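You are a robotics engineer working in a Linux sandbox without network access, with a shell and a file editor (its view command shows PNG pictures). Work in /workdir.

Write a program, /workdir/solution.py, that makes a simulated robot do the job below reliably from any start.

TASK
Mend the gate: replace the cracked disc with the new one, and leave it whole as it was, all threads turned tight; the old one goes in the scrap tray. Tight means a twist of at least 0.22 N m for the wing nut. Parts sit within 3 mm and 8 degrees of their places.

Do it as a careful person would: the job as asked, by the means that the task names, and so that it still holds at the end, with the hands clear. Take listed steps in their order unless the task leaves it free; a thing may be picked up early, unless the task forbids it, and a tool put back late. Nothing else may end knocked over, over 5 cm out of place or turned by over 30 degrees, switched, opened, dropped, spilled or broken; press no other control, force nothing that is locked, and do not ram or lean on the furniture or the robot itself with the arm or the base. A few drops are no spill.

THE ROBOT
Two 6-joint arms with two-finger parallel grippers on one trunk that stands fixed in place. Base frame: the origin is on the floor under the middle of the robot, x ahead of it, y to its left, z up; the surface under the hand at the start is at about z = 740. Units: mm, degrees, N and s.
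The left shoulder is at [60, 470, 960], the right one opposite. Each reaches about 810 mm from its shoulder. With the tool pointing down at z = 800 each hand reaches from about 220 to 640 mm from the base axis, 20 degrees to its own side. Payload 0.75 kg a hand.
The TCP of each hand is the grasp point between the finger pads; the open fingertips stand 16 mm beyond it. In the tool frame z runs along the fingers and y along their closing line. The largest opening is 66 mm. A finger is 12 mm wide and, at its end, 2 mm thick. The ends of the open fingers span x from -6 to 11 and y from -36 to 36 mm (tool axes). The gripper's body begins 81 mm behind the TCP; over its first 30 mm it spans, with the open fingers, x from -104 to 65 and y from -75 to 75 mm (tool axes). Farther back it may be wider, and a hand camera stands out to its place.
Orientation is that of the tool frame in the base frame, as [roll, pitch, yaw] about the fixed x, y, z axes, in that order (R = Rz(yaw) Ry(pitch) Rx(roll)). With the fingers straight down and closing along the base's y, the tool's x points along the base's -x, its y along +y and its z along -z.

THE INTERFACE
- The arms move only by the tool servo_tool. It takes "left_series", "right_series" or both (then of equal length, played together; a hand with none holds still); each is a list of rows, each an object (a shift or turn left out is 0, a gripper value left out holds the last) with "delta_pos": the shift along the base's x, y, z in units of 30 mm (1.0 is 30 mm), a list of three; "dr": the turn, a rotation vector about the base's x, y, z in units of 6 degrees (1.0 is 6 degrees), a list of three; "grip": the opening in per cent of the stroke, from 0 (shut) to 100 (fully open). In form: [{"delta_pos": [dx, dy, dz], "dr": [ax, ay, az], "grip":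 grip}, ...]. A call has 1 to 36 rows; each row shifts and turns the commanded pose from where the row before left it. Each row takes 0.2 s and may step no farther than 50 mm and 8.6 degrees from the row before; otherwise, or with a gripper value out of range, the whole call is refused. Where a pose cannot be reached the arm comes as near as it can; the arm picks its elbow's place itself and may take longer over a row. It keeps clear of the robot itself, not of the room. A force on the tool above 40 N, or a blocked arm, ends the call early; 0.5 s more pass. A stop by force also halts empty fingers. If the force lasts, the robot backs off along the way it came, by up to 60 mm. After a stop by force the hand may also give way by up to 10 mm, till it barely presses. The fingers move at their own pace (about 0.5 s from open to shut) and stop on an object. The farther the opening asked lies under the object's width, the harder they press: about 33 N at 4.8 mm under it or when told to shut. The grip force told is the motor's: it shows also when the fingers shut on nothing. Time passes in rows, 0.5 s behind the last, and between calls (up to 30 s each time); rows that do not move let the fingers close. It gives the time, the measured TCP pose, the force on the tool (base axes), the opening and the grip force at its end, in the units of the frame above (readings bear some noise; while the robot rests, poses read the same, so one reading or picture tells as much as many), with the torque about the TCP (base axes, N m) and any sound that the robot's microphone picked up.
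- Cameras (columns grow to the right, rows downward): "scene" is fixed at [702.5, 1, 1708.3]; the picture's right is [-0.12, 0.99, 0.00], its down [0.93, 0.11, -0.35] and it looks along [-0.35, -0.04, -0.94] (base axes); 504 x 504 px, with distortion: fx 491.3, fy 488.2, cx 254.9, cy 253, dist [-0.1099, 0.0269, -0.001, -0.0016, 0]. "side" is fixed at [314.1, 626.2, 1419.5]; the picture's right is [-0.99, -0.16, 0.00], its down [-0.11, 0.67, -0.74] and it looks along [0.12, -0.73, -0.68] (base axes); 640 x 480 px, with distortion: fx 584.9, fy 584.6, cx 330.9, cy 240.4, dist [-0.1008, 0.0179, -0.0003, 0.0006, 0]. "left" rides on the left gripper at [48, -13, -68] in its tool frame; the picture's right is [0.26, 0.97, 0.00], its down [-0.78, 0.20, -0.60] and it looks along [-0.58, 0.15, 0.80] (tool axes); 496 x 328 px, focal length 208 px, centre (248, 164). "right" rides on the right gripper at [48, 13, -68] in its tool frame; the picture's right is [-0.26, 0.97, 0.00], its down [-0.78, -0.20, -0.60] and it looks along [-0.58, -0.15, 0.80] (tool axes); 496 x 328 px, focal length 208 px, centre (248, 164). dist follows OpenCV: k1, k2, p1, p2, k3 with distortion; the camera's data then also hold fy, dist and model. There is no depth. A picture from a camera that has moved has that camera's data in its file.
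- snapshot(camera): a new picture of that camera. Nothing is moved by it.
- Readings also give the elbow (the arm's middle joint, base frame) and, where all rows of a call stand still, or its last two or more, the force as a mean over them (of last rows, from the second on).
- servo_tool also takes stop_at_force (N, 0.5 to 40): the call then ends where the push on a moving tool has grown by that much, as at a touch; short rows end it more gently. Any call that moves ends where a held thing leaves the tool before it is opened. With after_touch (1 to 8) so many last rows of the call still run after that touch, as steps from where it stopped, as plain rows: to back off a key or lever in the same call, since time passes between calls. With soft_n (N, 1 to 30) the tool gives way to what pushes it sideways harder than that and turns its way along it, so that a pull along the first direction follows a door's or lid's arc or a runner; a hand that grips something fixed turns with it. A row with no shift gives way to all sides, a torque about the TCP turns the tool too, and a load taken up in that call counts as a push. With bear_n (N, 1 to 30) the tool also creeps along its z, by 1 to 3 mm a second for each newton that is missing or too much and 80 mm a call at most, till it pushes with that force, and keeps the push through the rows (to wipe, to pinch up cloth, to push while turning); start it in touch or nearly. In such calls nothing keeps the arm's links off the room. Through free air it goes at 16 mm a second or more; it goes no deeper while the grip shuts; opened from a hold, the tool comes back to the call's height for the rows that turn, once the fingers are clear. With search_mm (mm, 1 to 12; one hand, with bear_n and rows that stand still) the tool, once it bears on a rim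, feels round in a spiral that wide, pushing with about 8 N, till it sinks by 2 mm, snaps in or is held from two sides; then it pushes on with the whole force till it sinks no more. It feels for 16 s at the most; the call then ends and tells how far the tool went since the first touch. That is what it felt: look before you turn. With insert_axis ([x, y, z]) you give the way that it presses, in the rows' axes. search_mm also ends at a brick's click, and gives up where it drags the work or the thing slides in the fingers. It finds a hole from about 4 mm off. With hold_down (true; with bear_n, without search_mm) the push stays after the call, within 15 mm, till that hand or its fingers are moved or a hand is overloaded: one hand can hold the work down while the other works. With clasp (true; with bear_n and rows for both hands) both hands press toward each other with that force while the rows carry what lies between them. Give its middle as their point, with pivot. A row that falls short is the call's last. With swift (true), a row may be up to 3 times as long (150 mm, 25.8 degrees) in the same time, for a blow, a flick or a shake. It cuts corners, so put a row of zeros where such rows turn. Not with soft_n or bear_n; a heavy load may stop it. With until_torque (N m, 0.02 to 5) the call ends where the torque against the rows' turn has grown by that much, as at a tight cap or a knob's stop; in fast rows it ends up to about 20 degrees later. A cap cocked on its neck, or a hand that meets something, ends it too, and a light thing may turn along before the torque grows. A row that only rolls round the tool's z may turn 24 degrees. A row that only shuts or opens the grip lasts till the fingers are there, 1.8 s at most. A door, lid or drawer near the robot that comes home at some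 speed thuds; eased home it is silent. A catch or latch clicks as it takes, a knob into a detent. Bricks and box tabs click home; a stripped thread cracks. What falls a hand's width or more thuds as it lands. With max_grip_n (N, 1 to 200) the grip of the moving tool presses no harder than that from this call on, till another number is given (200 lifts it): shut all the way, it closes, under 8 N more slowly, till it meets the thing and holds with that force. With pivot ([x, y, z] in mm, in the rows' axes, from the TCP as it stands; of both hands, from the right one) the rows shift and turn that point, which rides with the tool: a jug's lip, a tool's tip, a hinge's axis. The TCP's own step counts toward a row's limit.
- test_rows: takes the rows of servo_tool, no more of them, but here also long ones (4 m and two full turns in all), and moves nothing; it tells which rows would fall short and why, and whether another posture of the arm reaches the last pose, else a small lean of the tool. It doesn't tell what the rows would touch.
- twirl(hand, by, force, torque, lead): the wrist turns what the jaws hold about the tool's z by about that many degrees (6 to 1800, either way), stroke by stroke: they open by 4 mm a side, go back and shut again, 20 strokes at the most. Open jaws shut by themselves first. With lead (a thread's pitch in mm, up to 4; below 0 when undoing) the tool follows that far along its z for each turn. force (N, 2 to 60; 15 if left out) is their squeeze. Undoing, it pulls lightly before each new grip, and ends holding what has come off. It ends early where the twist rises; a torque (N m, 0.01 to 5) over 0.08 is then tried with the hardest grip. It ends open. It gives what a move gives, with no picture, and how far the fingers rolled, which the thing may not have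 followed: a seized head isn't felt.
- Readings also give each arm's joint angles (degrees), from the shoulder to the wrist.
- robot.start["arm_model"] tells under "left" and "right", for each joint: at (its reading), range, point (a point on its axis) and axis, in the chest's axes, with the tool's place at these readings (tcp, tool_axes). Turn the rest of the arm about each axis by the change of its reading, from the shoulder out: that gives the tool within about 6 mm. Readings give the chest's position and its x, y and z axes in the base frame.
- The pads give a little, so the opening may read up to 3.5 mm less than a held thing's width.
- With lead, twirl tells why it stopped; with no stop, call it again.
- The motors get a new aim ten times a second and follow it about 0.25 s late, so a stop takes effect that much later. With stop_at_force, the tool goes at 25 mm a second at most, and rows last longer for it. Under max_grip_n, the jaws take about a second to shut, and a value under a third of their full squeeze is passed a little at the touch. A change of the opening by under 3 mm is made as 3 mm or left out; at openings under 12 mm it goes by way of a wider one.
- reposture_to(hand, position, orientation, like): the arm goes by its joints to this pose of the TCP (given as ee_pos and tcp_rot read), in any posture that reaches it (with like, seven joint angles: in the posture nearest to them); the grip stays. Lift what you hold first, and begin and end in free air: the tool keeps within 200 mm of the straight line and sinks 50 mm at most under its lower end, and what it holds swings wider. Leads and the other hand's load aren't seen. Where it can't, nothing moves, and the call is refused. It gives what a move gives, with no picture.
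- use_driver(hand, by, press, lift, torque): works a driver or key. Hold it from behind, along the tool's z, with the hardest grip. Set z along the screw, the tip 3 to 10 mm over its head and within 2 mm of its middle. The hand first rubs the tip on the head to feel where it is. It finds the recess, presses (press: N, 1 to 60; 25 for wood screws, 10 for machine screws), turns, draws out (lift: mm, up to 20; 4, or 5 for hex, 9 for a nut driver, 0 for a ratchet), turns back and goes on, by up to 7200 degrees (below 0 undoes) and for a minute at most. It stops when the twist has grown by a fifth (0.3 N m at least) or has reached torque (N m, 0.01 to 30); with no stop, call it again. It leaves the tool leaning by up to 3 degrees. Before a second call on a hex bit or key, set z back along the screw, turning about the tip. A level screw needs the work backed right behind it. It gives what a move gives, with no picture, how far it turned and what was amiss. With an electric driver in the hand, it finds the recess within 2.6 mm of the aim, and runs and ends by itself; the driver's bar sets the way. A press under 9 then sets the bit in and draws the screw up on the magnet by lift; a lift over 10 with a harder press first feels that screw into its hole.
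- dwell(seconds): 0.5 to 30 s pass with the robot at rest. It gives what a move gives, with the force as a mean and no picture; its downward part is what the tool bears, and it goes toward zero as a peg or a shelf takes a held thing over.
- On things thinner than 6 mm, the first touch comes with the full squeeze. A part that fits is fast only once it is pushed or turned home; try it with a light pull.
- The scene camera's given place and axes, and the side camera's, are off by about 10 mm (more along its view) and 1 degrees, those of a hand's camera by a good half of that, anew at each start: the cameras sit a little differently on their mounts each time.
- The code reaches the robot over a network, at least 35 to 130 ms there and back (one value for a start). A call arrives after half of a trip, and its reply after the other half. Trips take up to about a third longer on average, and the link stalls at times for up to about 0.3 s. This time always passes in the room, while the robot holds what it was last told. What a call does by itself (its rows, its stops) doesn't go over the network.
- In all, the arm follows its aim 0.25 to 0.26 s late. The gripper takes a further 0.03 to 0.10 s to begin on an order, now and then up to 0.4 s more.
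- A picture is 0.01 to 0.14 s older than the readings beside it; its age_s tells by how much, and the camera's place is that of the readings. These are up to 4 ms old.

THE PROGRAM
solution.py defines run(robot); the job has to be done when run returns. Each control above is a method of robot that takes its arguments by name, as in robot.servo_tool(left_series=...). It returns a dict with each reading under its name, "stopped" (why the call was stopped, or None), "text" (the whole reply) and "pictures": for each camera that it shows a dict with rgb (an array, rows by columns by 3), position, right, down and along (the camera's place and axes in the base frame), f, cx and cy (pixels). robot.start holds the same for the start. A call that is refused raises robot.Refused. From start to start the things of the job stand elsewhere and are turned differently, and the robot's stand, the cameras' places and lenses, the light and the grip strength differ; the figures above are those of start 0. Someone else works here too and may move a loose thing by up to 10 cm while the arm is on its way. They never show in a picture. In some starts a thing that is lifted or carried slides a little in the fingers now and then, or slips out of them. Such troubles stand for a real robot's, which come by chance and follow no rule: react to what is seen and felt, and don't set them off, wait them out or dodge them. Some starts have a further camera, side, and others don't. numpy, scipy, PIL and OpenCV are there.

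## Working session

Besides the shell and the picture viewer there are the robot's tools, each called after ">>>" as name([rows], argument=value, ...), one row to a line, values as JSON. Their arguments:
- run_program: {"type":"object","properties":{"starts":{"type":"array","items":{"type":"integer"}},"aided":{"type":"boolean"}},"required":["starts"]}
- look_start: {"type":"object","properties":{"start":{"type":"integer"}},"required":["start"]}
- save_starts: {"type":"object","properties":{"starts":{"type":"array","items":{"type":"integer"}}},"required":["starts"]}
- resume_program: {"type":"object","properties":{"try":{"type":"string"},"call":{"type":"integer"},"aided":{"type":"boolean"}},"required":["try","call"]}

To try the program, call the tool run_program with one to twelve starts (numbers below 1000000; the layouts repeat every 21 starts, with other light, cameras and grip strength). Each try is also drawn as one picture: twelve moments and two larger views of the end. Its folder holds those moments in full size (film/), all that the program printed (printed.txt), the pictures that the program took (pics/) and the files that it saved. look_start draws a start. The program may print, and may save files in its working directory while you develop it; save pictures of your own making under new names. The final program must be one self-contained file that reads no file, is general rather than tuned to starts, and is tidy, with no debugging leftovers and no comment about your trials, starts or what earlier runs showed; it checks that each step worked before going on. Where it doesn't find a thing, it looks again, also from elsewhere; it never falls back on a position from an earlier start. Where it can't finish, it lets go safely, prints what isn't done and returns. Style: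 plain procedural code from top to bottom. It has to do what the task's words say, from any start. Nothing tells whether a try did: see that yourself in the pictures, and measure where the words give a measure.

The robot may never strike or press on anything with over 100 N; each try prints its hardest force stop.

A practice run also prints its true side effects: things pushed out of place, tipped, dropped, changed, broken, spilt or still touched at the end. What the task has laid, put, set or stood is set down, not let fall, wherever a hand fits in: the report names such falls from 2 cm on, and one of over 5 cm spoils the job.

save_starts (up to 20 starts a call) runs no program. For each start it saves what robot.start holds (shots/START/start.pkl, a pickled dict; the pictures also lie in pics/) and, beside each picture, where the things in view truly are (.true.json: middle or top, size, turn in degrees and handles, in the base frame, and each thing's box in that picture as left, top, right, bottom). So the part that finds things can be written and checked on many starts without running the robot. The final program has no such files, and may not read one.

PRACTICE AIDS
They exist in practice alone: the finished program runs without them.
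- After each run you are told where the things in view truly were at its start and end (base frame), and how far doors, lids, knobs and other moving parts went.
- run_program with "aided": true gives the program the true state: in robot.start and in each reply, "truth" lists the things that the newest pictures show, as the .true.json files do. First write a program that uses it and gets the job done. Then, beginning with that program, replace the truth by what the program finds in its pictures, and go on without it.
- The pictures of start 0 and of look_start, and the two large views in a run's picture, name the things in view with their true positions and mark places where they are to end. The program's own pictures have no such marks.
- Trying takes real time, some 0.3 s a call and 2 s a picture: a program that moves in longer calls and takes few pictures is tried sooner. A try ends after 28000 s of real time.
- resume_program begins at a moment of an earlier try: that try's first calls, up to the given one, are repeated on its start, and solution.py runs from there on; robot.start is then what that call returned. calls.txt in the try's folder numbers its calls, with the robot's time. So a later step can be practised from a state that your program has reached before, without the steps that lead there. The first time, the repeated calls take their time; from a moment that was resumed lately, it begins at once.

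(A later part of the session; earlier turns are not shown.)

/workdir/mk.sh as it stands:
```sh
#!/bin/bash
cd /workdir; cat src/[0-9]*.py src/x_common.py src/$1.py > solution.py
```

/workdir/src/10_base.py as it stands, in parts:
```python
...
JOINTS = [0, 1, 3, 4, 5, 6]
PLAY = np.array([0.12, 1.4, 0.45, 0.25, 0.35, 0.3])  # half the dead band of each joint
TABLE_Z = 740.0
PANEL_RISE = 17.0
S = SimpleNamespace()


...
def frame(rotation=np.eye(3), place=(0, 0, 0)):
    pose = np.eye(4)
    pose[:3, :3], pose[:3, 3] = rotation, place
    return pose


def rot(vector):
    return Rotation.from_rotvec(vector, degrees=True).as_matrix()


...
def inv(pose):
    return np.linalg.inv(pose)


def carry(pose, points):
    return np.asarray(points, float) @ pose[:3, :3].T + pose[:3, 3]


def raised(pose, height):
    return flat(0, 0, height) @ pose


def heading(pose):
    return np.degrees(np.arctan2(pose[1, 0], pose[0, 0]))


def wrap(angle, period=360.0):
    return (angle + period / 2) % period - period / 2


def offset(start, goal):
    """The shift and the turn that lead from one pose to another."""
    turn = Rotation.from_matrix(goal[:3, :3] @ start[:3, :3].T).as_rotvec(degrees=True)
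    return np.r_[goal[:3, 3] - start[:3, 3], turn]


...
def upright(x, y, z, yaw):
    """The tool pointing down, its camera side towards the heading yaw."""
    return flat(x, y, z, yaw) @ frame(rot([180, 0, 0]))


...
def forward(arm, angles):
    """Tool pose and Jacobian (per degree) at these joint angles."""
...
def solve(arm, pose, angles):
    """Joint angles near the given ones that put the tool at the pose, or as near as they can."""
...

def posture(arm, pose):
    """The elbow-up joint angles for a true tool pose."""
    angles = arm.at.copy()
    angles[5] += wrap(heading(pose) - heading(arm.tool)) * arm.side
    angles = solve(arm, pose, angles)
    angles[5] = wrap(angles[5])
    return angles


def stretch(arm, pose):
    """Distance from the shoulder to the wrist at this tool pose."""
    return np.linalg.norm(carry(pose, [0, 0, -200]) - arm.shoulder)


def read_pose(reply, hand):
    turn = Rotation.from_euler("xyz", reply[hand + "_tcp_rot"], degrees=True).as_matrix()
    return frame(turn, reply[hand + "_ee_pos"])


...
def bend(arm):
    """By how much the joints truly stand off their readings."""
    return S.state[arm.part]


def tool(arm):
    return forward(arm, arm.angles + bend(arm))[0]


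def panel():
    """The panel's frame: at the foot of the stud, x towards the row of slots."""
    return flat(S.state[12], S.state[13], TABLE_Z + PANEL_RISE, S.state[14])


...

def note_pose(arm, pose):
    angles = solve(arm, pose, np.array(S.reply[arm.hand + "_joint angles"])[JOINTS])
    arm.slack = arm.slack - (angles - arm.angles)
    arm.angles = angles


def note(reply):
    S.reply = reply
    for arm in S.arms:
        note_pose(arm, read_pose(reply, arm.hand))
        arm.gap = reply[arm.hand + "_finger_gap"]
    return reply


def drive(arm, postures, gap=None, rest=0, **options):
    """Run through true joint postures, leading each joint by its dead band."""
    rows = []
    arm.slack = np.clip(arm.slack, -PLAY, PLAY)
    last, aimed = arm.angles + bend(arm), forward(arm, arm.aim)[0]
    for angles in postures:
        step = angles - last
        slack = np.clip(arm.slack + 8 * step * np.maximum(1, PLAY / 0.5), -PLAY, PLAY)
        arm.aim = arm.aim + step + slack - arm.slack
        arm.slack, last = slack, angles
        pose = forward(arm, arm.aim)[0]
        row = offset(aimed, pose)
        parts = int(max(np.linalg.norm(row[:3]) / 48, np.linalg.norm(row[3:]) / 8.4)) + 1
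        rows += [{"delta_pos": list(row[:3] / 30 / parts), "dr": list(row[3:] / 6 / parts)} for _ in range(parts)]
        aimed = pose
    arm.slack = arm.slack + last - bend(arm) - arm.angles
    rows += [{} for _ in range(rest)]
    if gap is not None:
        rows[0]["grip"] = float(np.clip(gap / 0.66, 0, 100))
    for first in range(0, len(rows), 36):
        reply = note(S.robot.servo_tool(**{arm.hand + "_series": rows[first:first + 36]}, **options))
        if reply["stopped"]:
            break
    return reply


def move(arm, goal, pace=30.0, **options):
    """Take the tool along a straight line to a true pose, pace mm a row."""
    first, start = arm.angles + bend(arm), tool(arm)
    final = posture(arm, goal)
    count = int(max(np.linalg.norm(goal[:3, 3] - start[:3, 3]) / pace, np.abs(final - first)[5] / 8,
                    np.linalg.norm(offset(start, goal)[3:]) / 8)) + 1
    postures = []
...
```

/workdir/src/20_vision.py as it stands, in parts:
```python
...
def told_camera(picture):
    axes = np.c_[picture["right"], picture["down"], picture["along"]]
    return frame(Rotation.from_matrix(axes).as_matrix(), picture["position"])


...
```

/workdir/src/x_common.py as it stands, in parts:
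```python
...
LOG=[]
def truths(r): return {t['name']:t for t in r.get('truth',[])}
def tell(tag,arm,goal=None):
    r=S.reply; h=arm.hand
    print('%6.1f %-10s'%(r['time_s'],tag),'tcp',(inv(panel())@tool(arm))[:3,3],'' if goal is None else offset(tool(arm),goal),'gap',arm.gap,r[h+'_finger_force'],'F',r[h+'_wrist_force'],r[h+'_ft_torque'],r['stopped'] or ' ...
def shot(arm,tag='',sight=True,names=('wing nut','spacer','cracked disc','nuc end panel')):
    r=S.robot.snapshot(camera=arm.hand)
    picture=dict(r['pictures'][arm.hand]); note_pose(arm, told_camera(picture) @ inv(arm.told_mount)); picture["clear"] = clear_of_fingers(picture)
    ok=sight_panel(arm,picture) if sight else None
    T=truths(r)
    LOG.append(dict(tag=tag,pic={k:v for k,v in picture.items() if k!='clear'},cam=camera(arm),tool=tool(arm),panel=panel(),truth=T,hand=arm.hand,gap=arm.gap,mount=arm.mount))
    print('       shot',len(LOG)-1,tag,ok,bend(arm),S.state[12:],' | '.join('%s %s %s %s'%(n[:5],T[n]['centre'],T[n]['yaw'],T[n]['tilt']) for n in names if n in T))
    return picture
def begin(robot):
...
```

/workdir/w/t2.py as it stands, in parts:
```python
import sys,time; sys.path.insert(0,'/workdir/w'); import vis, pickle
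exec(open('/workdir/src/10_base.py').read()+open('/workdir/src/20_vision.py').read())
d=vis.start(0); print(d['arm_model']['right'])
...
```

```bash
cd /workdir && cat src/20_vision.py && cat src/x_common.py && cat src/x4.py && cat w/shots.py w/p.sh w/vis.py
```

```text
# ---------------------------------------------------------------- pictures

def told_camera(picture):
    axes = np.c_[picture["right"], picture["down"], picture["along"]]
    return frame(Rotation.from_matrix(axes).as_matrix(), picture["position"])


def project(picture, pose, points):
    """Pixels of points given in a frame whose pose in the camera is known."""
    seen = carry(pose, points)
    x, y = np.moveaxis(seen[..., :2] / np.maximum(seen[..., 2:], 1.0), -1, 0)
    if picture.get("dist") is not None:
        k1, k2, p1, p2, k3 = picture["dist"]
        r2 = np.minimum(x * x + y * y, 1.5)
        gain = 1 + k1 * r2 + k2 * r2 ** 2 + k3 * r2 ** 3
        x, y = (x * gain + 2 * p1 * x * y + p2 * (r2 + 2 * x * x),
                y * gain + p1 * (r2 + 2 * y * y) + 2 * p2 * x * y)
    return np.stack([picture["f"] * x + picture["cx"], picture.get("fy", picture["f"]) * y + picture["cy"]], -1)


def sample(image, pixels):
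    pixels = pixels.astype(np.float32)
    return cv2.remap(image, pixels[..., 0], pixels[..., 1], cv2.INTER_LINEAR)


def soften(image, sigma=0.6):
    return cv2.GaussianBlur(image.astype(np.float32), (0, 0), sigma)


def clear_of_fingers(picture):
    """1 where the picture shows the room, 0 on the fingers and at the border."""
    rgb = soften(picture["rgb"], 1)
    dark = ((rgb.max(2) < 45) & (rgb[..., 1] - rgb[..., 0] < 5)).astype(np.uint8)
    _, labels = cv2.connectedComponents(cv2.morphologyEx(dark, cv2.MORPH_OPEN, np.ones((7, 7))))
    hidden = np.isin(labels, [label for label in set(labels[-1]) if label]).astype(np.uint8)
    hidden[[0, -1]] = hidden[:, [0, -1]] = 1
    return 1.0 - cv2.dilate(hidden, np.ones((7, 7))).astype(np.float32)


# An outline is an array of rows: a point on an edge, then the edge's direction.
# Seen from the camera, the brighter side lies to the left of that direction.

def polygon(corners, z=0.0, spacing=3.3):
    rows = []
    for a, b in zip(np.array(corners, float), np.roll(corners, -1, 0)):
        length = np.linalg.norm(b - a)
        count = max(1, round((length - 2) / spacing))
        for run in 1 + (length - 2) * (np.arange(count) + 0.5) / count:
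            rows.append([*(a + (b - a) * run / length), z, *((b - a) / length), 0])
    return np.array(rows)


def circle(x, y, z, radius, count, sense=1):
    angles = np.arange(count) * 2 * np.pi / count
    cos, sin, one = np.cos(angles), np.sin(angles), np.ones(count)
    return np.c_[x + radius * cos, y + radius * sin, z * one, -sense * sin, sense * cos, 0 * one]


def panel_outline():
    side = [(-46, -95)]
    for middle in 81 + (2 * np.arange(10) - 9) * 254 / 21:
        side += [(middle - 6.15, -95), (middle - 6.15, -100), (middle + 6.15, -100), (middle + 6.15, -95)]
    side.append((208, -95))
    corners = list(side)
    for y in (-68, 68):
        corners += [(208, y - 6.5), (212, y - 6.5), (212, y + 6.5), (208, y + 6.5)]
    corners += [(x, -y) for x, y in side[::-1]]
    for y in np.arange(3, -4, -1) * 380 / 15:
        corners += [(-46, y + 6.28), (-41, y + 6.28), (-41, y - 6.28), (-46, y - 6.28)]
    slots = [polygon([(190.6, y - 6.3), (190.6, y + 6.3), (195.4, y + 6.3), (195.4, y - 6.3)])
             for y in range(-72, 73, 24)]
    return np.vstack([polygon(corners)] + slots)


def finger_outline(gap):
    rows = []
    for side in (-1, 1):
        mirror, out = np.array([1, side, 1]), np.array([0, gap / 2, 0])
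        for point, way, runs, sense in (((8.26, 2.03, 16), (0.202, 0.43, -1), np.linspace(2, 26, 16), -1),
                                        ((6.1, -0.14, 16), (-1, 0, 0), np.linspace(1.5, 6, 6), 1),
                                        ((-1.41, -0.16, 16), (-0.364, 0.1, -1), np.linspace(3, 40, 16), 1)):
            way = np.array(way) * mirror
            rows += [np.r_[(point + out) * mirror + run * way, -sense * side * way] for run in runs]
    return np.array(rows)


def edge_normals(picture, pose, outline):
    """Pixels of an outline and the unit normals there, pointing to the brighter side."""
    pixels = project(picture, pose, outline[:, :3])
    along = project(picture, pose, outline[:, :3] + 0.05 * outline[:, 3:]) - pixels
    normals = np.c_[along[:, 1], -along[:, 0]]
    return pixels, normals / (np.linalg.norm(normals, axis=1)[:, None] + 1e-12)


def hunt_edges(picture, image, clear, pose, outline, shift, turn, steep):
    """Search widely about a guessed pose for the one where the outline lies on the picture's edges."""
    random = np.random.default_rng(0)
    best = pose[None]
    for blur, scale, count in ((5, 1, 5000), (3, 0.4, 3000), (2, 0.15, 2000), (1.2, 0.06, 1500)):
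        smooth = soften(image, blur) * blur / 8
        slope = np.dstack([cv2.Sobel(smooth, -1, 1, 0) * clear, cv2.Sobel(smooth, -1, 0, 1) * clear])
        steps = random.normal(size=(count, 6)) * scale * np.repeat([shift, turn], 3)
        steps[:len(best)] = 0
        poses = np.tile(np.eye(4), (count, 1, 1))
        poses[:, :3, :3], poses[:, :3, 3] = rot(steps[:, 3:]), steps[:, :3]
        poses = poses @ best[np.arange(count) % len(best)]
        seen = outline[:, :3] @ poses[:, :3, :3].transpose(0, 2, 1) + poses[:, None, :3, 3]
        rise = (sample(slope, project(picture, np.eye(4), seen)) * edge_normals(picture, best[0], outline)[1]).sum(2)
        best = poses[np.argsort(-np.tanh(rise / steep).sum(1))[:20]]
    return best[0]


def fit_edges(picture, image, clear, pose, outline, spread, reaches=(4, 3, 2, 2, 2), least=6.0):
    """Refine a pose on the edges nearby; spread is how far each of its six parts may be off.

    Gives the pose, the number of edge points that agree and the number in view."""
    image, total = soften(image), np.zeros(7)
    prior = np.diag((0.3 / np.r_[spread, 0.5]) ** 2)
    rows = np.arange(len(outline))
    for reach in reaches:
        pixels, normals = edge_normals(picture, pose, outline)
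        runs = np.arange(-reach - 1, reach + 1.01, 0.5)
        profile = sample(image, pixels[:, None] + runs[:, None] * normals[:, None])
        rise = profile[:, 2:] - profile[:, :-2]
        peak = 1 + rise[:, 1:-1].argmax(1)
        before, top, after = (rise[rows, peak + k] for k in (-1, 0, 1))
        found = runs[peak + 1] + 0.5 * np.clip(0.5 * (before - after) / np.minimum(before - 2 * top + after, -1e-6), -1, 1)
        shown = sample(clear, pixels[None])[0] > 0.99
        good = shown & (top > least) & (top >= before) & (top >= after)
        slopes = [((project(picture, pose @ nudge(1e-3 * part), outline[:, :3]) - pixels) * normals).sum(1) / 1e-3
                  for part in np.eye(6)]
        jacobian = np.column_stack(slopes + [np.ones(len(outline))])
        found, step = found - total[6], np.zeros(7)
        for width in (1, 1, 0.25, 0.25, 0.25, 0.25):
            weights = good / (1 + ((found - jacobian @ step) / (reach * width)) ** 2) ** 2
            step = np.linalg.solve(jacobian.T * weights @ jacobian + prior, jacobian.T * weights @ found - prior @ total)
        pose, total = pose @ nudge(step), total + step
    return pose, int((good & (np.abs(found - jacobian @ step) < 0.6)).sum()), int(shown.sum())


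def find_mount(arm, picture):
    """Where the hand's camera truly sits, from the outline of the fingers in its picture."""
    side = 1 if arm.hand == "left" else -1
    right, along = np.array([0.2555 * side, 0.9668, 0]), np.array([-0.5768, 0.1526 * side, 0.8025])
    drawn = frame(Rotation.from_matrix(np.c_[right, np.cross(along, right), along]).as_matrix(),
                  (47.6, -12.6 * side, -67.9))
    grey = picture["rgb"].mean(2)
    outline, clear = finger_outline(arm.gap), np.ones(grey.shape, np.float32)
    pose = hunt_edges(picture, np.log(np.clip(grey, 15, 90)), clear, inv(drawn), outline, 4.5, 0.5, 0.33)
    pose[:3, :3] = inv(drawn)[:3, :3]
    pose = hunt_edges(picture, np.log(np.clip(grey, 15, 90)), clear, pose, outline, 1.5, 0.0, 0.33)
    pose, agreed, shown = fit_edges(picture, np.minimum(grey, 130), clear, pose, outline, [5, 5, 5, 0.4, 0.4, 0.4],
                                    (3, 2, 2, 2, 2), 4.0)
    return inv(pose), agreed


def look(arm):
    """A new picture of the hand's camera."""
    picture = dict(S.robot.snapshot(camera=arm.hand)["pictures"][arm.hand])
    note_pose(arm, told_camera(picture) @ inv(arm.told_mount))
    picture["clear"] = clear_of_fingers(picture)
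    return picture


def camera(arm):
    return tool(arm) @ arm.mount


def update_state(arm, seen):
    """Kalman step on the joints' bend and the panel's place, given the tool's pose in the panel's frame."""
    S.doubt += np.diag(np.r_[np.full(12, 0.1), 0.2, 0.2, 0.1] ** 2)
    noise = np.diag(np.array([0.1, 0.1, 0.1, 0.1, 0.1, 0.1]) ** 2)
    before = S.state.copy()
    for _ in range(3):
        pose, jacobian = forward(arm, arm.angles + bend(arm))
        slopes = np.zeros((6, 15))
        slopes[:, arm.part] = jacobian
        slopes[:2, 12:14] = -np.eye(2)
        slopes[:, 14] = -np.r_[np.radians(np.cross([0, 0, 1], pose[:3, 3] - panel()[:3, 3])), 0, 0, 1]
        miss = offset(pose, panel() @ seen) + slopes @ (S.state - before)
        gain = S.doubt @ slopes.T @ np.linalg.inv(slopes @ S.doubt @ slopes.T + noise)
        S.state = before + gain @ miss
    S.doubt = S.doubt - gain @ slopes @ S.doubt


def sight_panel(arm, picture, wide=False):
    """Measure the panel in a hand's picture and bring the arm's and the panel's place up to date."""
    red, pose = picture["rgb"][..., 0], inv(camera(arm)) @ panel()
    if wide:
        pose = hunt_edges(picture, red, picture["clear"], pose, PANEL[::2], 5.0, 2.3, 15.0)
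    pose, agreed, shown = fit_edges(picture, red, picture["clear"], pose, PANEL, [10, 10, 10, 5, 5, 5])
    if agreed < max(45, 0.6 * shown):
        return False if wide else sight_panel(arm, picture, True)
    update_state(arm, inv(arm.mount @ pose))
    return True


PANEL = panel_outline()


import pickle
np.set_printoptions(precision=2,suppress=True,linewidth=200,sign=' ',floatmode='fixed')
LOG=[]
def truths(r): return {t['name']:t for t in r.get('truth',[])}
def tell(tag,arm,goal=None):
    r=S.reply; h=arm.hand
    print('%6.1f %-10s'%(r['time_s'],tag),'tcp',(inv(panel())@tool(arm))[:3,3],'' if goal is None else offset(tool(arm),goal),'gap',arm.gap,r[h+'_finger_force'],'F',r[h+'_wrist_force'],r[h+'_ft_torque'],r['stopped'] or '')
def shot(arm,tag='',sight=True,names=('wing nut','spacer','cracked disc','nuc end panel')):
    r=S.robot.snapshot(camera=arm.hand)
    picture=dict(r['pictures'][arm.hand]); note_pose(arm, told_camera(picture) @ inv(arm.told_mount)); picture["clear"] = clear_of_fingers(picture)
    ok=sight_panel(arm,picture) if sight else None
    T=truths(r)
    LOG.append(dict(tag=tag,pic={k:v for k,v in picture.items() if k!='clear'},cam=camera(arm),tool=tool(arm),panel=panel(),truth=T,hand=arm.hand,gap=arm.gap,mount=arm.mount))
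    print('       shot',len(LOG)-1,tag,ok,bend(arm),S.state[12:],' | '.join('%s %s %s %s'%(n[:5],T[n]['centre'],T[n]['yaw'],T[n]['tilt']) for n in names if n in T))
    return picture
def begin(robot):
    d=robot.start; S.robot=robot; S.reply=d; t=truths(d)['cracked disc']
    S.arms=[make_arm(h,d) for h in HANDS]; S.state=np.r_[np.zeros(12),t['centre'][:2],t['yaw']]; S.doubt=np.diag(np.r_[[.5,.5,.5,2,2,3]*2,5,5,1]**2)
    for a in S.arms:
        p=dict(d['pictures'][a.hand]); a.mount,n=find_mount(a,p); p['clear']=clear_of_fingers(p); print(a.hand,n,sight_panel(a,p,True),bend(a))
    arm=min(S.arms,key=lambda a:stretch(a,upright(*panel()[:2,3],790,0)))
    other=S.arms[1-S.arms.index(arm)]
    move(other,upright(300,np.sign(other.shoulder[1])*330,960,180))
    return arm,other
def extra(r):
    return [l for l in r['text'].split('\n') if not l.startswith(('left_','right_','chest','time_s'))]
def run(robot):
    try: experiment(robot)
    finally: pickle.dump(LOG,open('log.pkl','wb'))
def raw(arm,dq,n=1,rest=0,tag=''):
    rows=[]; aimed=forward(arm,arm.aim)[0]
    for i in range(n):
        arm.aim=arm.aim+np.array(dq)/n; pose=forward(arm,arm.aim)[0]; row=offset(aimed,pose); aimed=pose
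        rows.append({"delta_pos": list(row[:3] / 30), "dr": list(row[3:] / 6)})
    r=note(S.robot.servo_tool(**{arm.hand+'_series':rows+[{}]*rest})); rec(arm,tag)
def rec(arm,tag):
    r=S.reply; h=arm.hand; print('%-8s %6.1f'%(tag,r['time_s']),arm.aim-arm.angles,np.array(r[h+'_joint angles'])[JOINTS],r[h+'_ee_pos'],r[h+'_wrist_force'])
def watch(arm,n):
    for i in range(n):
        look(arm); print('      ',arm.aim-arm.angles,forward(arm,arm.angles)[0][:3,3])
def experiment(robot):
    arm,other=begin(robot)
    for z in (860,830):
        g=upright(*S.state[12:14],z,heading(panel())+(180 if arm.side>0 else 0)); move(arm,g,gap=46); rec(arm,'down')
    raw(arm,[0,-arm.slack[1],0,0,0,0],tag='park'); watch(arm,12)
    for i in range(6): note(robot.dwell(seconds=.5)); rec(arm,'dwell')
    for s in (1,1,1,-1,-1,-1): raw(arm,np.array([0,0,1,0,-1,0])*s*.5,tag='elb'); 
    watch(arm,6)
    for s in (1,1,1,-1,-1,-1): raw(arm,np.array([0,0,1,0,-1,0])*s*.5,n=3,rest=3,tag='elbslow'); 
    for p in (23,23,23,23,8,8):
        roll(arm,180*(1 if arm.angles[5]*arm.side<0 else -1),p); rec(arm,'roll%d'%p)
import sys; sys.path.insert(0,'/workdir/w'); from vis import *
import glob
d=sorted(glob.glob('/workdir/runs/'+sys.argv[1]+'*'))[0]
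L=pickle.load(open(d+'/log.pkl','rb'))
idx=eval(sys.argv[2]) if len(sys.argv)>2 else range(len(L)); k=float(sys.argv[3]) if len(sys.argv)>3 else 1; n=int(sys.argv[4]) if len(sys.argv)>4 else int(4/k)
box=eval(sys.argv[5]) if len(sys.argv)>5 else (0,0,496,328)
ims=[]
for i in idx:
    im=L[i]['pic']['rgb']
    if im.shape[:2]!=(328,496): im=cv2.resize(im,(496,328))
    im=cv2.resize(im[box[1]:box[3],box[0]:box[2]],None,fx=k,fy=k,interpolation=cv2.INTER_CUBIC); cv2.putText(im,'%d %s'%(i,L[i]['tag']),(4,16),0,.55,(255,255,0),1); ims.append(im)
save('m.png',tile(ims,n))
#!/bin/bash
cat /workdir/runs/$1*/printed.txt | sed -e 's/| space.*| nuc e/| P/' | cut -c1-${2:-200}
import numpy as np, cv2, pickle, json
from scipy.spatial.transform import Rotation as Rot
np.set_printoptions(precision=2,suppress=True,linewidth=200)
def T_(R,t):
    T=np.eye(4); T[:3,:3]=R; T[:3,3]=t; return T
def Rz(a): return Rot.from_euler('z',a,degrees=True).as_matrix()
def cam_T(p):
    R=np.c_[p['right'],p['down'],p['along']]
    return T_(Rot.from_matrix(R).as_matrix(),p['position'])
def proj(p,Tco,P):
    X=P@Tco[:3,:3].T+Tco[:3,3]
    x=X[...,0]/X[...,2]; y=X[...,1]/X[...,2]
    if p.get('dist') is not None:
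        k1,k2,p1,p2,k3=p['dist']; r2=x*x+y*y; g=1+k1*r2+k2*r2**2+k3*r2**3
        x,y=x*g+2*p1*x*y+p2*(r2+2*x*x), y*g+p1*(r2+2*y*y)+2*p2*x*y
    return np.stack([p['f']*x+p['cx'],p.get('fy',p['f'])*y+p['cy']],-1)
def rect(p,Tco,xr,yr,s,z=0):
    xs=np.arange(xr[0],xr[1],1/s); ys=np.arange(yr[1],yr[0],-1/s)
    X,Y=np.meshgrid(xs,ys); uv=proj(p,Tco,np.stack([X,Y,X*0+z],-1)).astype(np.float32)
    return cv2.remap(p['rgb'],uv[...,0],uv[...,1],cv2.INTER_CUBIC)
def truth(s):
    T={}
    for c in ('scene','side','left','right'):
        for t in json.load(open(f'/workdir/shots/{s}/pics/000_{c}.true.json'))['things']: T[t['name']]=t
    return T
def start(s): return pickle.load(open(f'/workdir/shots/{s}/start.pkl','rb'))
def save(name,im): cv2.imwrite('/workdir/w/'+name,np.ascontiguousarray(im[:,:,::-1]) if im.ndim==3 else im)
def tile(ims,n):
    ims=list(ims)
    while len(ims)%n: ims.append(ims[0]*0)
    return np.vstack([np.hstack(ims[i:i+n]) for i in range(0,len(ims),n)])

def poly_samples(V,step,margin=1.0,z=0,closed=True):
    V=np.array(V,float); P=[];N=[]
    for a,b in zip(V,np.roll(V,-1,0)) if closed else zip(V[:-1],V[1:]):
        L=np.linalg.norm(b-a); t=(b-a)/L
        k=max(1,int(round((L-2*margin)/step)))
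        for u in margin+(L-2*margin)*(np.arange(k)+.5)/k:
            P.append([*(a+u*t),z]); N.append([t[1],-t[0],0])
    return np.array(P),np.array(N)
def circ(c,r,n,z=0,sign=1):
    a=np.arange(n)*2*np.pi/n; N=np.c_[np.cos(a),np.sin(a),0*a]
    return N*r+[c[0],c[1],z], N*sign
def panel_outline(x0=-46,L=250,W=200,d=4,tw=14,ty=70.6,td=4,g=0):
    V=[]; s=L/21; h=W/2
    for i in range(21):
        y=-h+(d if i%2 else 0); e=g if i%2==0 else -g
        V+=[(x0+i*s-(e if i else 0),y),(x0+(i+1)*s+(e if i<20 else 0),y)]
    for c in (-ty,ty): V+=[(x0+L,c-tw/2),(x0+L+td,c-tw/2),(x0+L+td,c+tw/2),(x0+L,c+tw/2)]
    V+=[(x,-y) for x,y in V[41::-1]]
    s=W/17
    for i in range(1,17,2): V+=[(x0,h-i*s-g),(x0+d,h-i*s-g),(x0+d,h-(i+1)*s+g),(x0,h-(i+1)*s+g)]
    return V
def step_T(x): return T_(Rot.from_rotvec(x[:3]).as_matrix(),x[3:6])
def measure(p,img,Tco,P,N,C,rng):
    """edge = brighter inside along channel weights C; returns uv, normal, offset, strength"""
    uv=proj(p,Tco,P); tang=np.cross([0,0,1.],N)
    t=proj(p,Tco,P+.1*tang)-uv; n=np.c_[t[:,1],-t[:,0]]; n/=np.linalg.norm(n,axis=1)[:,None]+1e-9
    n*=np.sign(((proj(p,Tco,P+.1*N)-uv)*n).sum(1))[:,None]
    s=np.arange(-rng-1,rng+1.01,.5)
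    g=(uv[:,None]+s[None,:,None]*n[:,None]).astype(np.float32)
    prof=(cv2.remap(img,g[...,0],g[...,1],cv2.INTER_LINEAR,borderMode=cv2.BORDER_REPLICATE)*C[:,None]).sum(-1)
    d=prof[:,:-2]-prof[:,2:]
    k=1+np.argmax(d[:,1:-1],1); i=np.arange(len(P))
    a,b,c=d[i,k-1],d[i,k],d[i,k+1]
    off=s[k+1]+.5*np.clip(.5*(a-c)/np.minimum(a-2*b+c,-1e-6),-1,1)
    H,W=img.shape[:2]
    z=(P@Tco[2,:3]+Tco[2,3])
    ok=(uv[:,0]>2)&(uv[:,0]<W-3)&(uv[:,1]>2)&(uv[:,1]<H-3)&(b>=a)&(b>=c)&(z>10)
    return uv,n,off,b*ok
def fit(p,Tco,P,N,C,ranges=(6,4,3,2,2,2),mask=None,thr=6):
    img=cv2.GaussianBlur(p['rgb'].astype(np.float32),(0,0),.6)
    bias=0
    for rng in ranges:
        uv,n,off,b=measure(p,img,Tco,P,N,C,rng)
        ok=b>thr
        if mask is not None:
            ij=np.clip(np.round(uv).astype(int),0,[img.shape[1]-1,img.shape[0]-1]); ok&=~mask[ij[:,1],ij[:,0]]
        J=np.stack([((proj(p,Tco@step_T(np.eye(6)[k]*1e-4),P)-uv)*n).sum(1)/1e-4 for k in range(6)]+[np.ones(len(P))],1)
        x=np.zeros(7); x[6]=bias
        for it in range(6):
            r=off-J@x; w=ok/(1+(r/(rng*.2 if it>1 else rng))**2)**2
            x=np.linalg.solve(J.T@(J*w[:,None])+np.diag([100,100,100,.01,.01,.01,1]),J.T@(w*off))
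        Tco=Tco@step_T(x); bias=x[6]
    r=off-J@x
    return Tco,dict(r=r,w=w,ok=ok,bias=bias,uv=uv,n=n,off=off,inl=(ok&(abs(r)<.6)),J=J)
def finger_mask(p):
    g=cv2.GaussianBlur(p['rgb'],(0,0),1).max(2)
    m=cv2.morphologyEx((g<38).astype(np.uint8),cv2.MORPH_OPEN,np.ones((9,9)))
    return cv2.dilate(m,np.ones((9,9)))>0
def coarse(p,Tco,P,N,C,mask,sig,seed=0):
    rs=np.random.default_rng(seed)
    img=p['rgb'].astype(np.float32)
    H,W=img.shape[:2]
    best=None
    Tcs=np.array([Tco])
    for blur,sc,n in ((5,1,6000),(3,.4,4000),(2,.15,3000),(1.2,.06,2000)):
        f=cv2.GaussianBlur(img[...,0],(0,0),blur)
        gx=cv2.Sobel(f,-1,1,0)*blur/8; gy=cv2.Sobel(f,-1,0,1)*blur/8
        uv,nn,_,_=measure(p,img,Tcs[0],P,N,C,2)
        x=rs.normal(size=(n,6))*sig*sc; x[:len(Tcs)]=0
        D=np.tile(np.eye(4),(n,1,1)); D[:,:3,:3]=Rot.from_rotvec(x[:,:3]).as_matrix(); D[:,:3,3]=x[:,3:]
        Ts=D@Tcs[np.arange(n)%len(Tcs)]
        X=P@Ts[:,:3,:3].transpose(0,2,1)+Ts[:,None,:3,3]
        u=(p['f']*X[...,0]/X[...,2]+p['cx']); v=(p['f']*X[...,1]/X[...,2]+p['cy'])
        ok=(u>0)&(u<W-1)&(v>0)&(v<H-1)&(X[...,2]>10)
        u=np.clip(u+.5,0,W-1).astype(int); v=np.clip(v+.5,0,H-1).astype(int)
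        s=-(gx[v,u]*nn[:,0]+gy[v,u]*nn[:,1])*np.sign(C.sum(1))
        s=(np.tanh(s/15)*ok*~mask[v,u]).sum(1)
        Tcs=Ts[np.argsort(-s)[:20]]
    return Tcs[0]
def draw(p,uv,good,k=2):
    im=cv2.resize(p['rgb'],None,fx=k,fy=k,interpolation=cv2.INTER_CUBIC)
    for a,g in zip(uv,good):
        if abs(a).max()<2000: cv2.circle(im,(int((a[0]+.5)*k),int((a[1]+.5)*k)),1,(0,255,0) if g else (255,0,0),-1)
    return im
def panel_model(x0=-46,L=250,W=200,d=4,tw=14,ty=70.6,td=4,g=0,sx=188,sw=4,sl=11.8,sp=23.53,R=41,hx=-25,hr=12,zd=3,disc=True):
    G=[poly_samples(panel_outline(x0,L,W,d,tw,ty,td,g),3.3)+([1,0,0],0)]
    for k in range(-3,4):
        G.append(poly_samples([(sx-sw/2,k*sp-sl/2),(sx-sw/2,k*sp+sl/2),(sx+sw/2,k*sp+sl/2),(sx+sw/2,k*sp-sl/2)],3.3)+([1,0,0],1))
    if disc:
        G.append(circ((0,0),R,80,zd,-1)+([1,0,0],2))
        G.append(circ((hx,0),hr,30,zd,-1)+([1,0,0],3))
    return np.vstack([g[0] for g in G]),np.vstack([g[1] for g in G]),np.vstack([np.tile(g[2],(len(g[0]),1)) for g in G]).astype(np.float32),np.concatenate([[g[3]]*len(g[0]) for g in G])
def pose_T(r,h): return T_(Rot.from_euler('xyz',r[h+'_tcp_rot'],degrees=True).as_matrix(),r[h+'_ee_pos'])
def show(T): return '%s %s'%(T[:3,3],Rot.from_matrix(T[:3,:3]).as_rotvec(degrees=True))

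PP=dict(x0=-46,L=254,W=200,d=5,d2=5,tw=13,ty=68,td=4,g=0.1,g2=0.05,sx=193,sw=4.8,sl=12.6,sp=24,R=41,hx=-24,hr=12.1,zd=3,lx=0,ls=254/21,ss=190/15)
def panel_outline(x0,L,W,d,d2,tw,ty,td,g,g2,lx,ls,ss,**k):
    h=W/2; V=[(x0,-h+d)]; mid=x0+L/2+lx
    for i in range(10):
        c=mid+(2*i-9)*ls; a,b=c-ls/2-g,c+ls/2+g
        V+=[(a,-h+d),(a,-h),(b,-h),(b,-h+d)]
    V+=[(x0+L,-h+d)]; side=list(V)
    for c in (-ty,ty): V+=[(x0+L,c-tw/2),(x0+L+td,c-tw/2),(x0+L+td,c+tw/2),(x0+L,c+tw/2)]
    V+=[(x,-y) for x,y in side[::-1]]
    for i in range(3,-4,-1):
        c=2*i*ss; a,b=c+ss/2-g2,c-ss/2+g2
        V+=[(x0,a),(x0+d2,a),(x0+d2,b),(x0,b)]
    return V
def polyk(V,ks,z=0):
    V=np.array(V,float); P=[];N=[]
    for a,b,k in zip(V,np.roll(V,-1,0),ks):
        L=np.linalg.norm(b-a); t=(b-a)/L
        for u in 1+(L-2)*(np.arange(k)+.5)/k:
            P.append([*(a+u*t),z]); N.append([t[1],-t[0],0])
    return np.array(P),np.array(N)
_V=np.array(panel_outline(**PP)); KS=np.maximum(1,np.round((np.linalg.norm(_V-np.roll(_V,-1,0),axis=1)-2)/3.3)).astype(int)
def panel_model(disc=True,**kw):
    q=dict(PP); q.update(kw); globals().update({'_'+k:v for k,v in q.items()})
    G=[polyk(panel_outline(**q),KS)+([1,0,0],0)]
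    for k in range(-3,4):
        G.append(polyk([(_sx-_sw/2,k*_sp-_sl/2),(_sx-_sw/2,k*_sp+_sl/2),(_sx+_sw/2,k*_sp+_sl/2),(_sx+_sw/2,k*_sp-_sl/2)],[3,1,3,1])+([1,0,0],1))
    if disc:
        G.append(circ((0,0),_R,80,_zd,-1)+([1,0,0],2))
        G.append(circ((_hx,0),_hr,30,_zd,-1)+([1,0,0],3))
    return np.vstack([g[0] for g in G]),np.vstack([g[1] for g in G]),np.vstack([np.tile(g[2],(len(g[0]),1)) for g in G]).astype(np.float32),np.concatenate([[g[3]]*len(g[0]) for g in G])
def finger_mask(p):
    g=cv2.GaussianBlur(p['rgb'],(0,0),1).astype(int)
    m=cv2.morphologyEx(((g.max(2)<45)&(g[...,1]-g[...,0]<5)).astype(np.uint8),cv2.MORPH_OPEN,np.ones((7,7)))
    n,lab=cv2.connectedComponents(m)
    m=np.isin(lab,[k for k in set(lab[-1]) if k]).astype(np.uint8)
    return cv2.dilate(m,np.ones((7,7)))>0
```

View /workdir/start0/pics/000_scene.png

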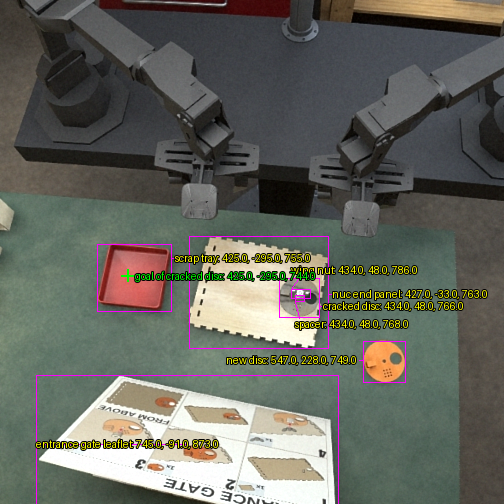

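```bash
cd /workdir && cat src/x3.py && ls runs/007_start0 runs/007_start0/film && python w/shots.py 007_start0 "range(0,8)" 1 4 && python -c "
import json;print(json.dumps(json.load(open('shots/0/pics/000_scene.true.json')),indent=0)[:3000].replace('\n',' '))"
```

```text
def raw(arm,dq,n=1,rest=0,tag=''):
    rows=[]; aimed=forward(arm,arm.aim)[0]
    for i in range(n):
        arm.aim=arm.aim+np.array(dq)/n; pose=forward(arm,arm.aim)[0]; row=offset(aimed,pose); aimed=pose
        rows.append({"delta_pos": list(row[:3] / 30), "dr": list(row[3:] / 6)})
    r=note(S.robot.servo_tool(**{arm.hand+'_series':rows+[{}]*rest})); rec(arm,tag)
def rec(arm,tag):
    r=S.reply; LOG.append((tag,r['time_s'],arm.aim.copy(),arm.angles.copy(),r[arm.hand+'_ee_pos'],r[arm.hand+'_wrist_force'],r[arm.hand+'_ft_torque']))
def experiment(robot):
    arm,other=begin(robot)
    yaw=S.state[14]+90
    yaw=min((yaw,yaw+180),key=lambda y:abs(posture(arm,upright(*S.state[12:14],790,y))[5]+90*arm.side))
    for z in (900,870):
        g=upright(*S.state[12:14],z,yaw); move(arm,g,gap=46); rec(arm,'down')
    for i in range(3): note(robot.dwell(seconds=5)); rec(arm,'dwell')
    for j,st,n in ((0,.1,6),(1,.5,6),(2,.25,6),(3,.2,5),(4,.25,5)):
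        for s in [1]*n+[-1]*2*n+[1]*n: raw(arm,np.eye(6)[j]*st*s,tag='j%d'%j)
    for d in (20,-20,20):
        lean_on(arm,d); rec(arm,'lean%d'%d)
        for p in (23,23,8,8):
            roll(arm,180*(1 if arm.angles[5]*arm.side<0 else -1),p); rec(arm,'roll%d'%p)
runs/007_start0:
calls.txt
film
film.png
log.pkl
pics
printed.txt
solution.py

runs/007_start0/film:
00_0s.png
01_14s.png
02_25s.png
03_37s.png
04_48s.png
05_59s.png
06_71s.png
07_83s.png
08_94s.png
09_107s.png
10_120s.png
11_131s.png
{ "time_s": 0.0, "things": [ { "name": "nuc end panel", "centre": [ 427.0, -33.0, 763.0 ], "size": [ 254.0, 200.0, 46.0 ], "yaw": -95.0, "tilt": 0, "foot_top_z": [ 740.0, 786.0 ], "box": [ 189, 236, 328, 348 ] }, { "name": "new disc", "centre": [ 547.0, 228.0, 749.0 ], "size": [ 82.0, 82.0, 18.0 ], "yaw": -72.0, "tilt": 0, "foot_top_z": [ 740.0, 758.0 ], "box": [ 363, 341, 405, 382 ] }, { "name": "spacer", "centre": [ 434.0, 48.0, 768.0 ], "size": [ 18.0, 18.0, 16.0 ], "yaw": -95.0, "tilt": 0, "foot_top_z": [ 760.0, 776.0 ], "box": [ 295, 295, 304, 301 ] }, { "name": "wing nut", "centre": [ 434.0, 48.0, 786.0 ], "size": [ 36.0, 14.0, 20.0 ], "yaw": -95.0, "tilt": 0, "foot_top_z": [ 776.0, 796.0 ], "box": [ 291, 289, 310, 298 ] }, { "name": "cracked disc", "centre": [ 434.0, 48.0, 766.0 ], "size": [ 82.0, 82.0, 18.0 ], "yaw": -95.0, "tilt": 0, "foot_top_z": [ 757.0, 775.0 ], "box": [ 279, 278, 319, 317 ] }, { "name": "scrap", "top": [ 425.0, -295.0, 744.0 ], "size": [ 124.0, 124.0 ], "yaw": -90.0 }, { "name": "scrap tray", "centre": [ 425.0, -295.0, 755.0 ], "size": [ 130.0, 130.0, 30.0 ], "yaw": -90.0, "tilt": 0, "foot_top_z": [ 740.0, 770.0 ], "box": [ 97, 244, 171, 311 ] }, { "name": "entrance gate leaflet", "centre": [ 745.0, -91.0, 873.0 ], "size": [ 420.0, 193.0, 265.0 ], "yaw":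 -95.0, "tilt": 0, "foot_top_z": [ 740.0, 1005.0 ], "box": [ 36, 375, 338, 512 ] } ] }
```

```bash
cd /workdir && python - <<'E'
import pickle
for r in ('005_start0','006_start0','008_start0','008_start16'):
    L=pickle.load(open(f'runs/{r}/log.pkl','rb'))
    print(r,[(i,l['tag']) for i,l in enumerate(L) if isinstance(l,dict)])
E
python w/shots.py 005_start0 "range(0,8)" 1 4
```

```text
005_start0 [(0, ''), (1, ''), (2, ''), (3, ''), (4, ''), (5, ''), (6, '')]
006_start0 [(0, ''), (1, ''), (2, ''), (3, ''), (4, ''), (5, ''), (6, ''), (7, ''), (8, ''), (9, ''), (10, ''), (11, ''), (12, ''), (13, ''), (14, ''), (15, ''), (16, ''), (17, ''), (18, ''), (19, ''), (20, ''), (21, ''), (22, ''), (23, ''), (24, ''), (25, ''), (26, ''), (27, ''), (28, ''), (29, ''), (30, ''), (31, ''), (32, ''), (33, ''), (34, ''), (35, ''), (36, ''), (37, ''), (38, ''), (39, ''), (40, ''), (41, ''), (42, ''), (43, ''), (44, ''), (45, ''), (46, ''), (47, ''), (48, ''), (49, '')]
008_start0 []
008_start16 []Traceback (most recent call last):
  File "/workdir/w/shots.py", line 9, in <module>
    im=L[i]['pic']['rgb']
       ~^^^
IndexError: list index out of range
```

View /workdir/w/m.png

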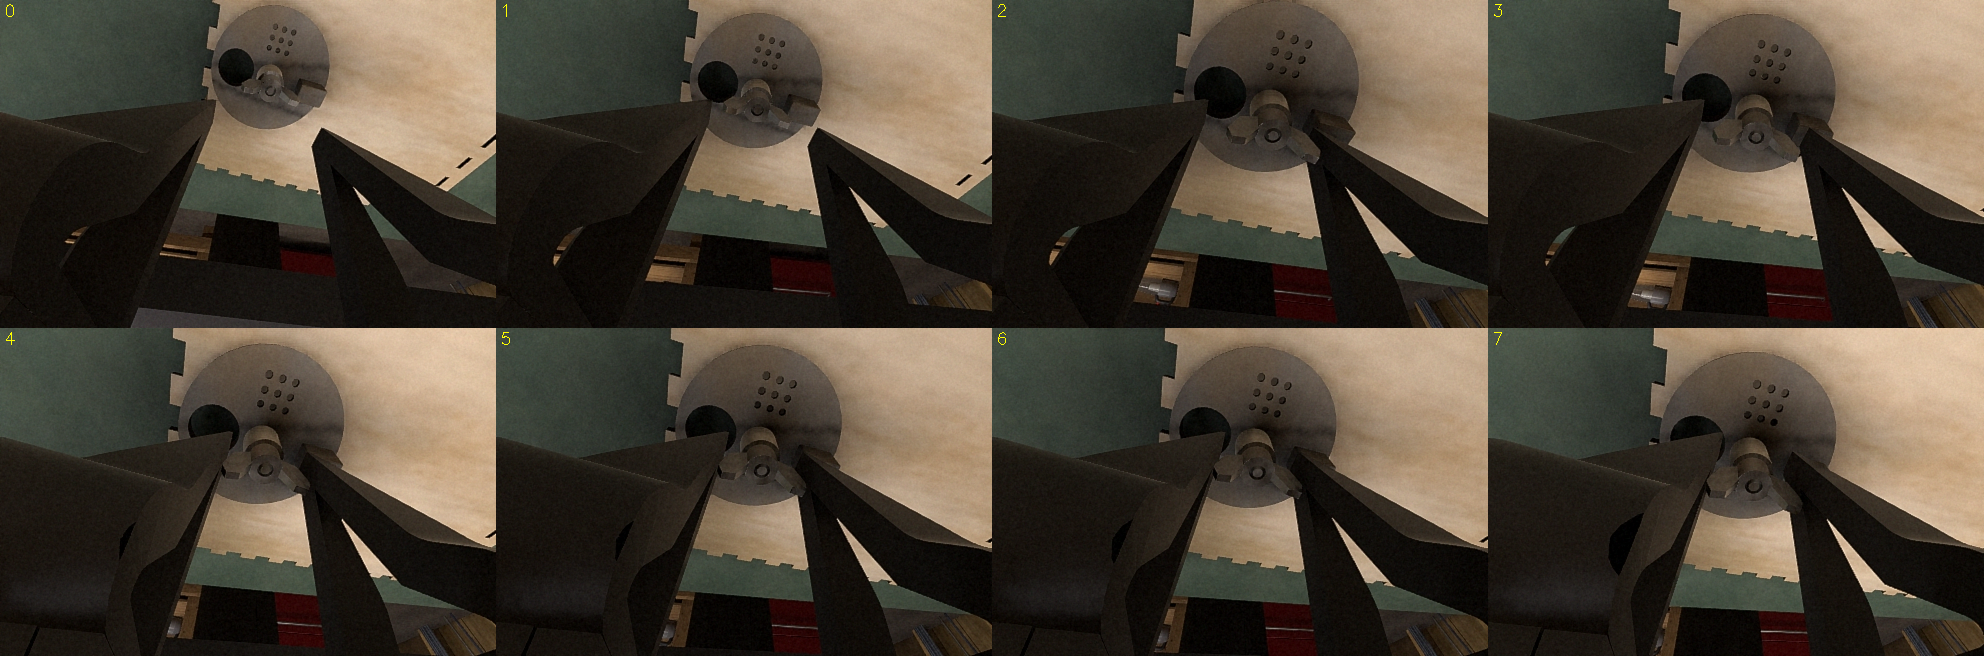

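```bash
cd /workdir && python - <<'E'
import re
s=open('src/10_base.py').read()
s=s.replace('''PANEL_RISE = 17.0
''','''PANEL_RISE = 17.0
TIP = np.array([3.0, 0.0, 14.0])  # where the fingertips pinch, in the tool's frame
''')
a=s.index('def posture(arm, pose):')
s=s[:a]+'''def solve_fine(arm, pose, angles, point, kept=(1,)):
    """As solve, but with some joints kept still, and minding one point of the tool more than its tilt."""
    weights = np.array([1, 1, 0.02 if 2 in kept else 1, 0.15, 0.15, 0.15])
    for _ in range(5):
        here, jacobian = forward(arm, angles)
        jacobian[:3] += np.cross(np.radians(jacobian[3:].T), here[:3, :3] @ point).T
        jacobian[:, kept] = 0
        miss = np.r_[carry(pose, point) - carry(here, point), offset(here, pose)[3:]]
        angles = angles + np.linalg.lstsq(jacobian * weights[:, None], miss * weights, rcond=1e-6)[0]
    return angles


'''+s[a:]
a=s.index('def note_pose('); 
s=s[:a]+'''def note(reply):
    """Take in the readings of a reply."""
    S.reply = reply
    for arm in S.arms:
        angles = solve(arm, read_pose(reply, arm.hand), np.array(reply[arm.hand + "_joint angles"])[JOINTS])
        arm.slack, arm.angles = arm.slack - (angles - arm.angles), angles
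        arm.gap = reply[arm.hand + "_finger_gap"]
    return reply


def send(arm, rows, **options):
    """Play rows; gives why they were stopped, if they were."""
    for first in range(0, len(rows), 36):
        reply = note(S.robot.servo_tool(**{arm.hand + "_series": rows[first:first + 36]}, **options))
        if reply["stopped"]:
            arm.aim, arm.slack = arm.angles.copy(), np.zeros(6)
            return reply["stopped"]
    return None


def rows_to(arm, aim):
    """Rows that take the commanded pose to these joint angles."""
    row = offset(forward(arm, arm.aim)[0], forward(arm, aim)[0])
    parts = int(max(np.linalg.norm(row[:3]) / 48, np.linalg.norm(row[3:]) / 8.4)) + 1
    arm.aim = aim
    return [{"delta_pos": list(row[:3] / 30 / parts), "dr": list(row[3:] / 6 / parts)} for _ in range(parts)]


def drive(arm, postures, gap=None, rest=0, **options):
    """Run through true joint postures, leading each joint by its dead band."""
    rows, last = [], arm.angles + bend(arm)
    arm.slack = np.clip(arm.slack, -PLAY, PLAY)
    for angles in postures:
        step = angles - last
        slack = np.clip(arm.slack + 8 * step * np.maximum(1, PLAY / 0.5), -PLAY, PLAY)
        rows += rows_to(arm, arm.aim + step + slack - arm.slack)
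        arm.slack, last = slack, angles
    arm.slack = arm.slack + last - bend(arm) - arm.angles
    rows += [{} for _ in range(rest)]
    if gap is not None:
        rows[0]["grip"] = float(np.clip(gap / 0.66, 0, 100))
    return send(arm, rows, **options)


def relax(arm, joints=(1,)):
    """Put the aim of these joints in the middle of their dead band, where they stay still."""
    change = -np.clip(arm.slack, -PLAY, PLAY) * np.isin(range(6), joints)
    arm.slack = np.clip(arm.slack, -PLAY, PLAY) + change
    send(arm, rows_to(arm, arm.aim + change))


def travel(arm, final, pace=30.0, **options):
    """Take the tool along a straight line to a true posture, pace mm a row."""
    first, start, goal = arm.angles + bend(arm), tool(arm), forward(arm, final)[0]
    count = int(max(np.linalg.norm(goal[:3, 3] - start[:3, 3]) / pace, np.abs(final - first)[5] / 8,
                    np.linalg.norm(offset(start, goal)[3:]) / 8)) + 1
    postures = []
    for share in np.arange(1, count + 1) / count:
        between = first + share * (final - first)
        pose = forward(arm, between)[0]
        pose[:3, 3] = start[:3, 3] + share * (goal[:3, 3] - start[:3, 3])
        postures.append(solve(arm, pose, between))
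    return drive(arm, postures, **options)


def move(arm, goal, pace=30.0, **options):
    return travel(arm, posture(arm, goal), pace, **options)


def hover(arm, goal, height, point=TIP, **options):
    """Stop above a pose so that the rest of the way can be gone without the stiff shoulder."""
    travel(arm, solve_fine(arm, raised(goal, height), posture(arm, goal), point), 12.0, **options)
    relax(arm)


def glide(arm, goal, point=TIP, pace=4.0, kept=(1,), **options):
    """Take a point of the tool along a straight line to where the goal has it, the shoulder kept still."""
    angles, start = arm.angles + bend(arm), tool(arm)
    shift, turn = carry(goal, point) - carry(start, point), offset(start, goal)[3:]
    count = int(max(np.linalg.norm(shift) / pace, np.linalg.norm(turn) / 8)) + 1
    postures = []
    for share in np.arange(1, count + 1) / count:
        pose = frame(rot(share * turn) @ start[:3, :3])
        pose[:3, 3] = carry(start, point) + share * shift - carry(pose, point)
        angles = solve_fine(arm, pose, angles, point, kept)
        postures.append(angles)
    return drive(arm, postures, **options)


def settle(arm, goal, point=TIP, within=0.5, level=1.5):
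    """Glide until the point is at its place: sideways within so many mm, in height within level."""
    for _ in range(6):
        miss = carry(goal, point) - carry(tool(arm), point)
        if np.hypot(*miss[:2]) < within and abs(miss[2]) < level:
            return True
        glide(arm, goal, point, kept=(1, 2) if abs(miss[2]) < level else (1,))
    return False


def roll(arm, by, pace=23.0, **options):
    """Turn the hand about its own axis, anticlockwise seen from above."""
    count = int(abs(by) / pace) + 1
    axis = -forward(arm, arm.aim)[0][:3, 2]
    arm.aim[5] += by * arm.side
    arm.slack[5] += by * arm.side
    return send(arm, [{"dr": list(axis * by / count / 6)}] * count, **options)


def grip(arm, gap, **options):
    return drive(arm, [], gap=gap, rest=1, **options)
'''
open('src/10_base.py','w').write(s)
s=open('src/20_vision.py').read()
s=s.replace('''    note_pose(arm, told_camera(picture) @ inv(arm.told_mount))
''','')
open('src/20_vision.py','w').write(s)
s=open('src/x_common.py').read()
s=s.replace("note_pose(arm, told_camera(picture) @ inv(arm.told_mount)); ","")
s=s.replace("'tcp',(inv(panel())@tool(arm))[:3,3]","'tip',carry(inv(panel())@tool(arm),TIP),'tilt',np.degrees(tool(arm)[:2,2]),'yaw %.0f'%heading(inv(panel())@tool(arm))")
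s+='''
def ext(arm,cam='scene',tag=''):
    try: r=S.robot.snapshot(camera=cam)
    except S.robot.Refused: return
    LOG.append(dict(tag=tag,pic=dict(r['pictures'][cam]),truth=truths(r)))
'''
open('src/x_common.py','w').write(s)
E
cat > src/x5.py <<'E'
def pinch(place,yaw):
    return upright(*place,yaw)@frame(place=-TIP)
def hold_pose(holder):
    spot,lean=((178,-20,0),30) if holder.side<0 else ((-33,-82,0),45)
    spot=carry(panel(),spot); u=panel()[:3,3]-spot; u/=np.linalg.norm(u)
    z=u*np.sin(np.radians(lean))-np.array([0,0,np.cos(np.radians(lean))])
    x=np.cross([0,0,1],u); x*=np.sign(x[0])
    return frame(np.c_[x,np.cross(z,x),z],spot)@frame(place=(-3,0,-16))
def experiment(robot):
    arm,other=begin(robot)
    g=hold_pose(other); print('hold posture',posture(other,g),stretch(other,g))
    move(other,raised(g,100),gap=0); shot(other,'hold')
    hover(other,g,25); tell('hov',other); shot(other,'hold'); g=hold_pose(other)
    for dz in (8,0,-8,-16):
        glide(other,raised(g,dz)); tell('hold%d'%dz,other)
    shot(other,'held'); ext(arm); ext(arm,'side')
    away=np.degrees(np.arctan2(*(carry(tool(other),TIP)-panel()[:3,3])[1::-1]))
    yaw=heading(panel()); yaw=min((yaw,yaw+180),key=lambda y:abs(wrap(y-(away-45))))
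    print('away',away,'yaw',yaw)
    G=lambda h,yaw:pinch(carry(panel(),(0,0,h)),yaw)
    move(arm,G(130,yaw),gap=30); tell('high',arm); shot(arm); move(arm,G(85,yaw)); shot(arm)
    hover(arm,G(26,yaw),25); tell('hover',arm); shot(arm)
    settle(arm,G(45,yaw)); tell('settle',arm); shot(arm)
    glide(arm,G(26,yaw)); tell('glide',arm); shot(arm)
    for k in range(26):
        h=26+min(k*.5,10)
        settle(arm,G(h,yaw)); tell('set%d'%k,arm)
        grip(arm,0); tell('grip',arm)
        if k<2: shot(arm,'grip')
        by=wrap(away+90-yaw-135)+135
        roll(arm,by); tell('turn%.0f'%by,arm); shot(arm,'turn%d'%k)
        T=LOG[-1]['truth']
        if k==0: ext(arm); ext(arm,'side')
        if 'wing nut' in T and T['wing nut']['foot_top_z'][0]>=784:
            glide(arm,raised(tool(arm),6)); tell('pull',arm); shot(arm,'pull%d'%k)
            T=LOG[-1]['truth']
            if T['wing nut']['foot_top_z'][0]>=788 and T['nuc end panel']['foot_top_z'][1]<788: break
            glide(arm,raised(tool(arm),-6)); tell('back',arm)
        grip(arm,46); roll(arm,-180); yaw=away-90; tell('ret',arm); shot(arm,'ret%d'%k)
    glide(arm,raised(tool(arm),25)); tell('up',arm); shot(arm,'up')
E
./mk.sh x5
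```

```text
(no output)
```

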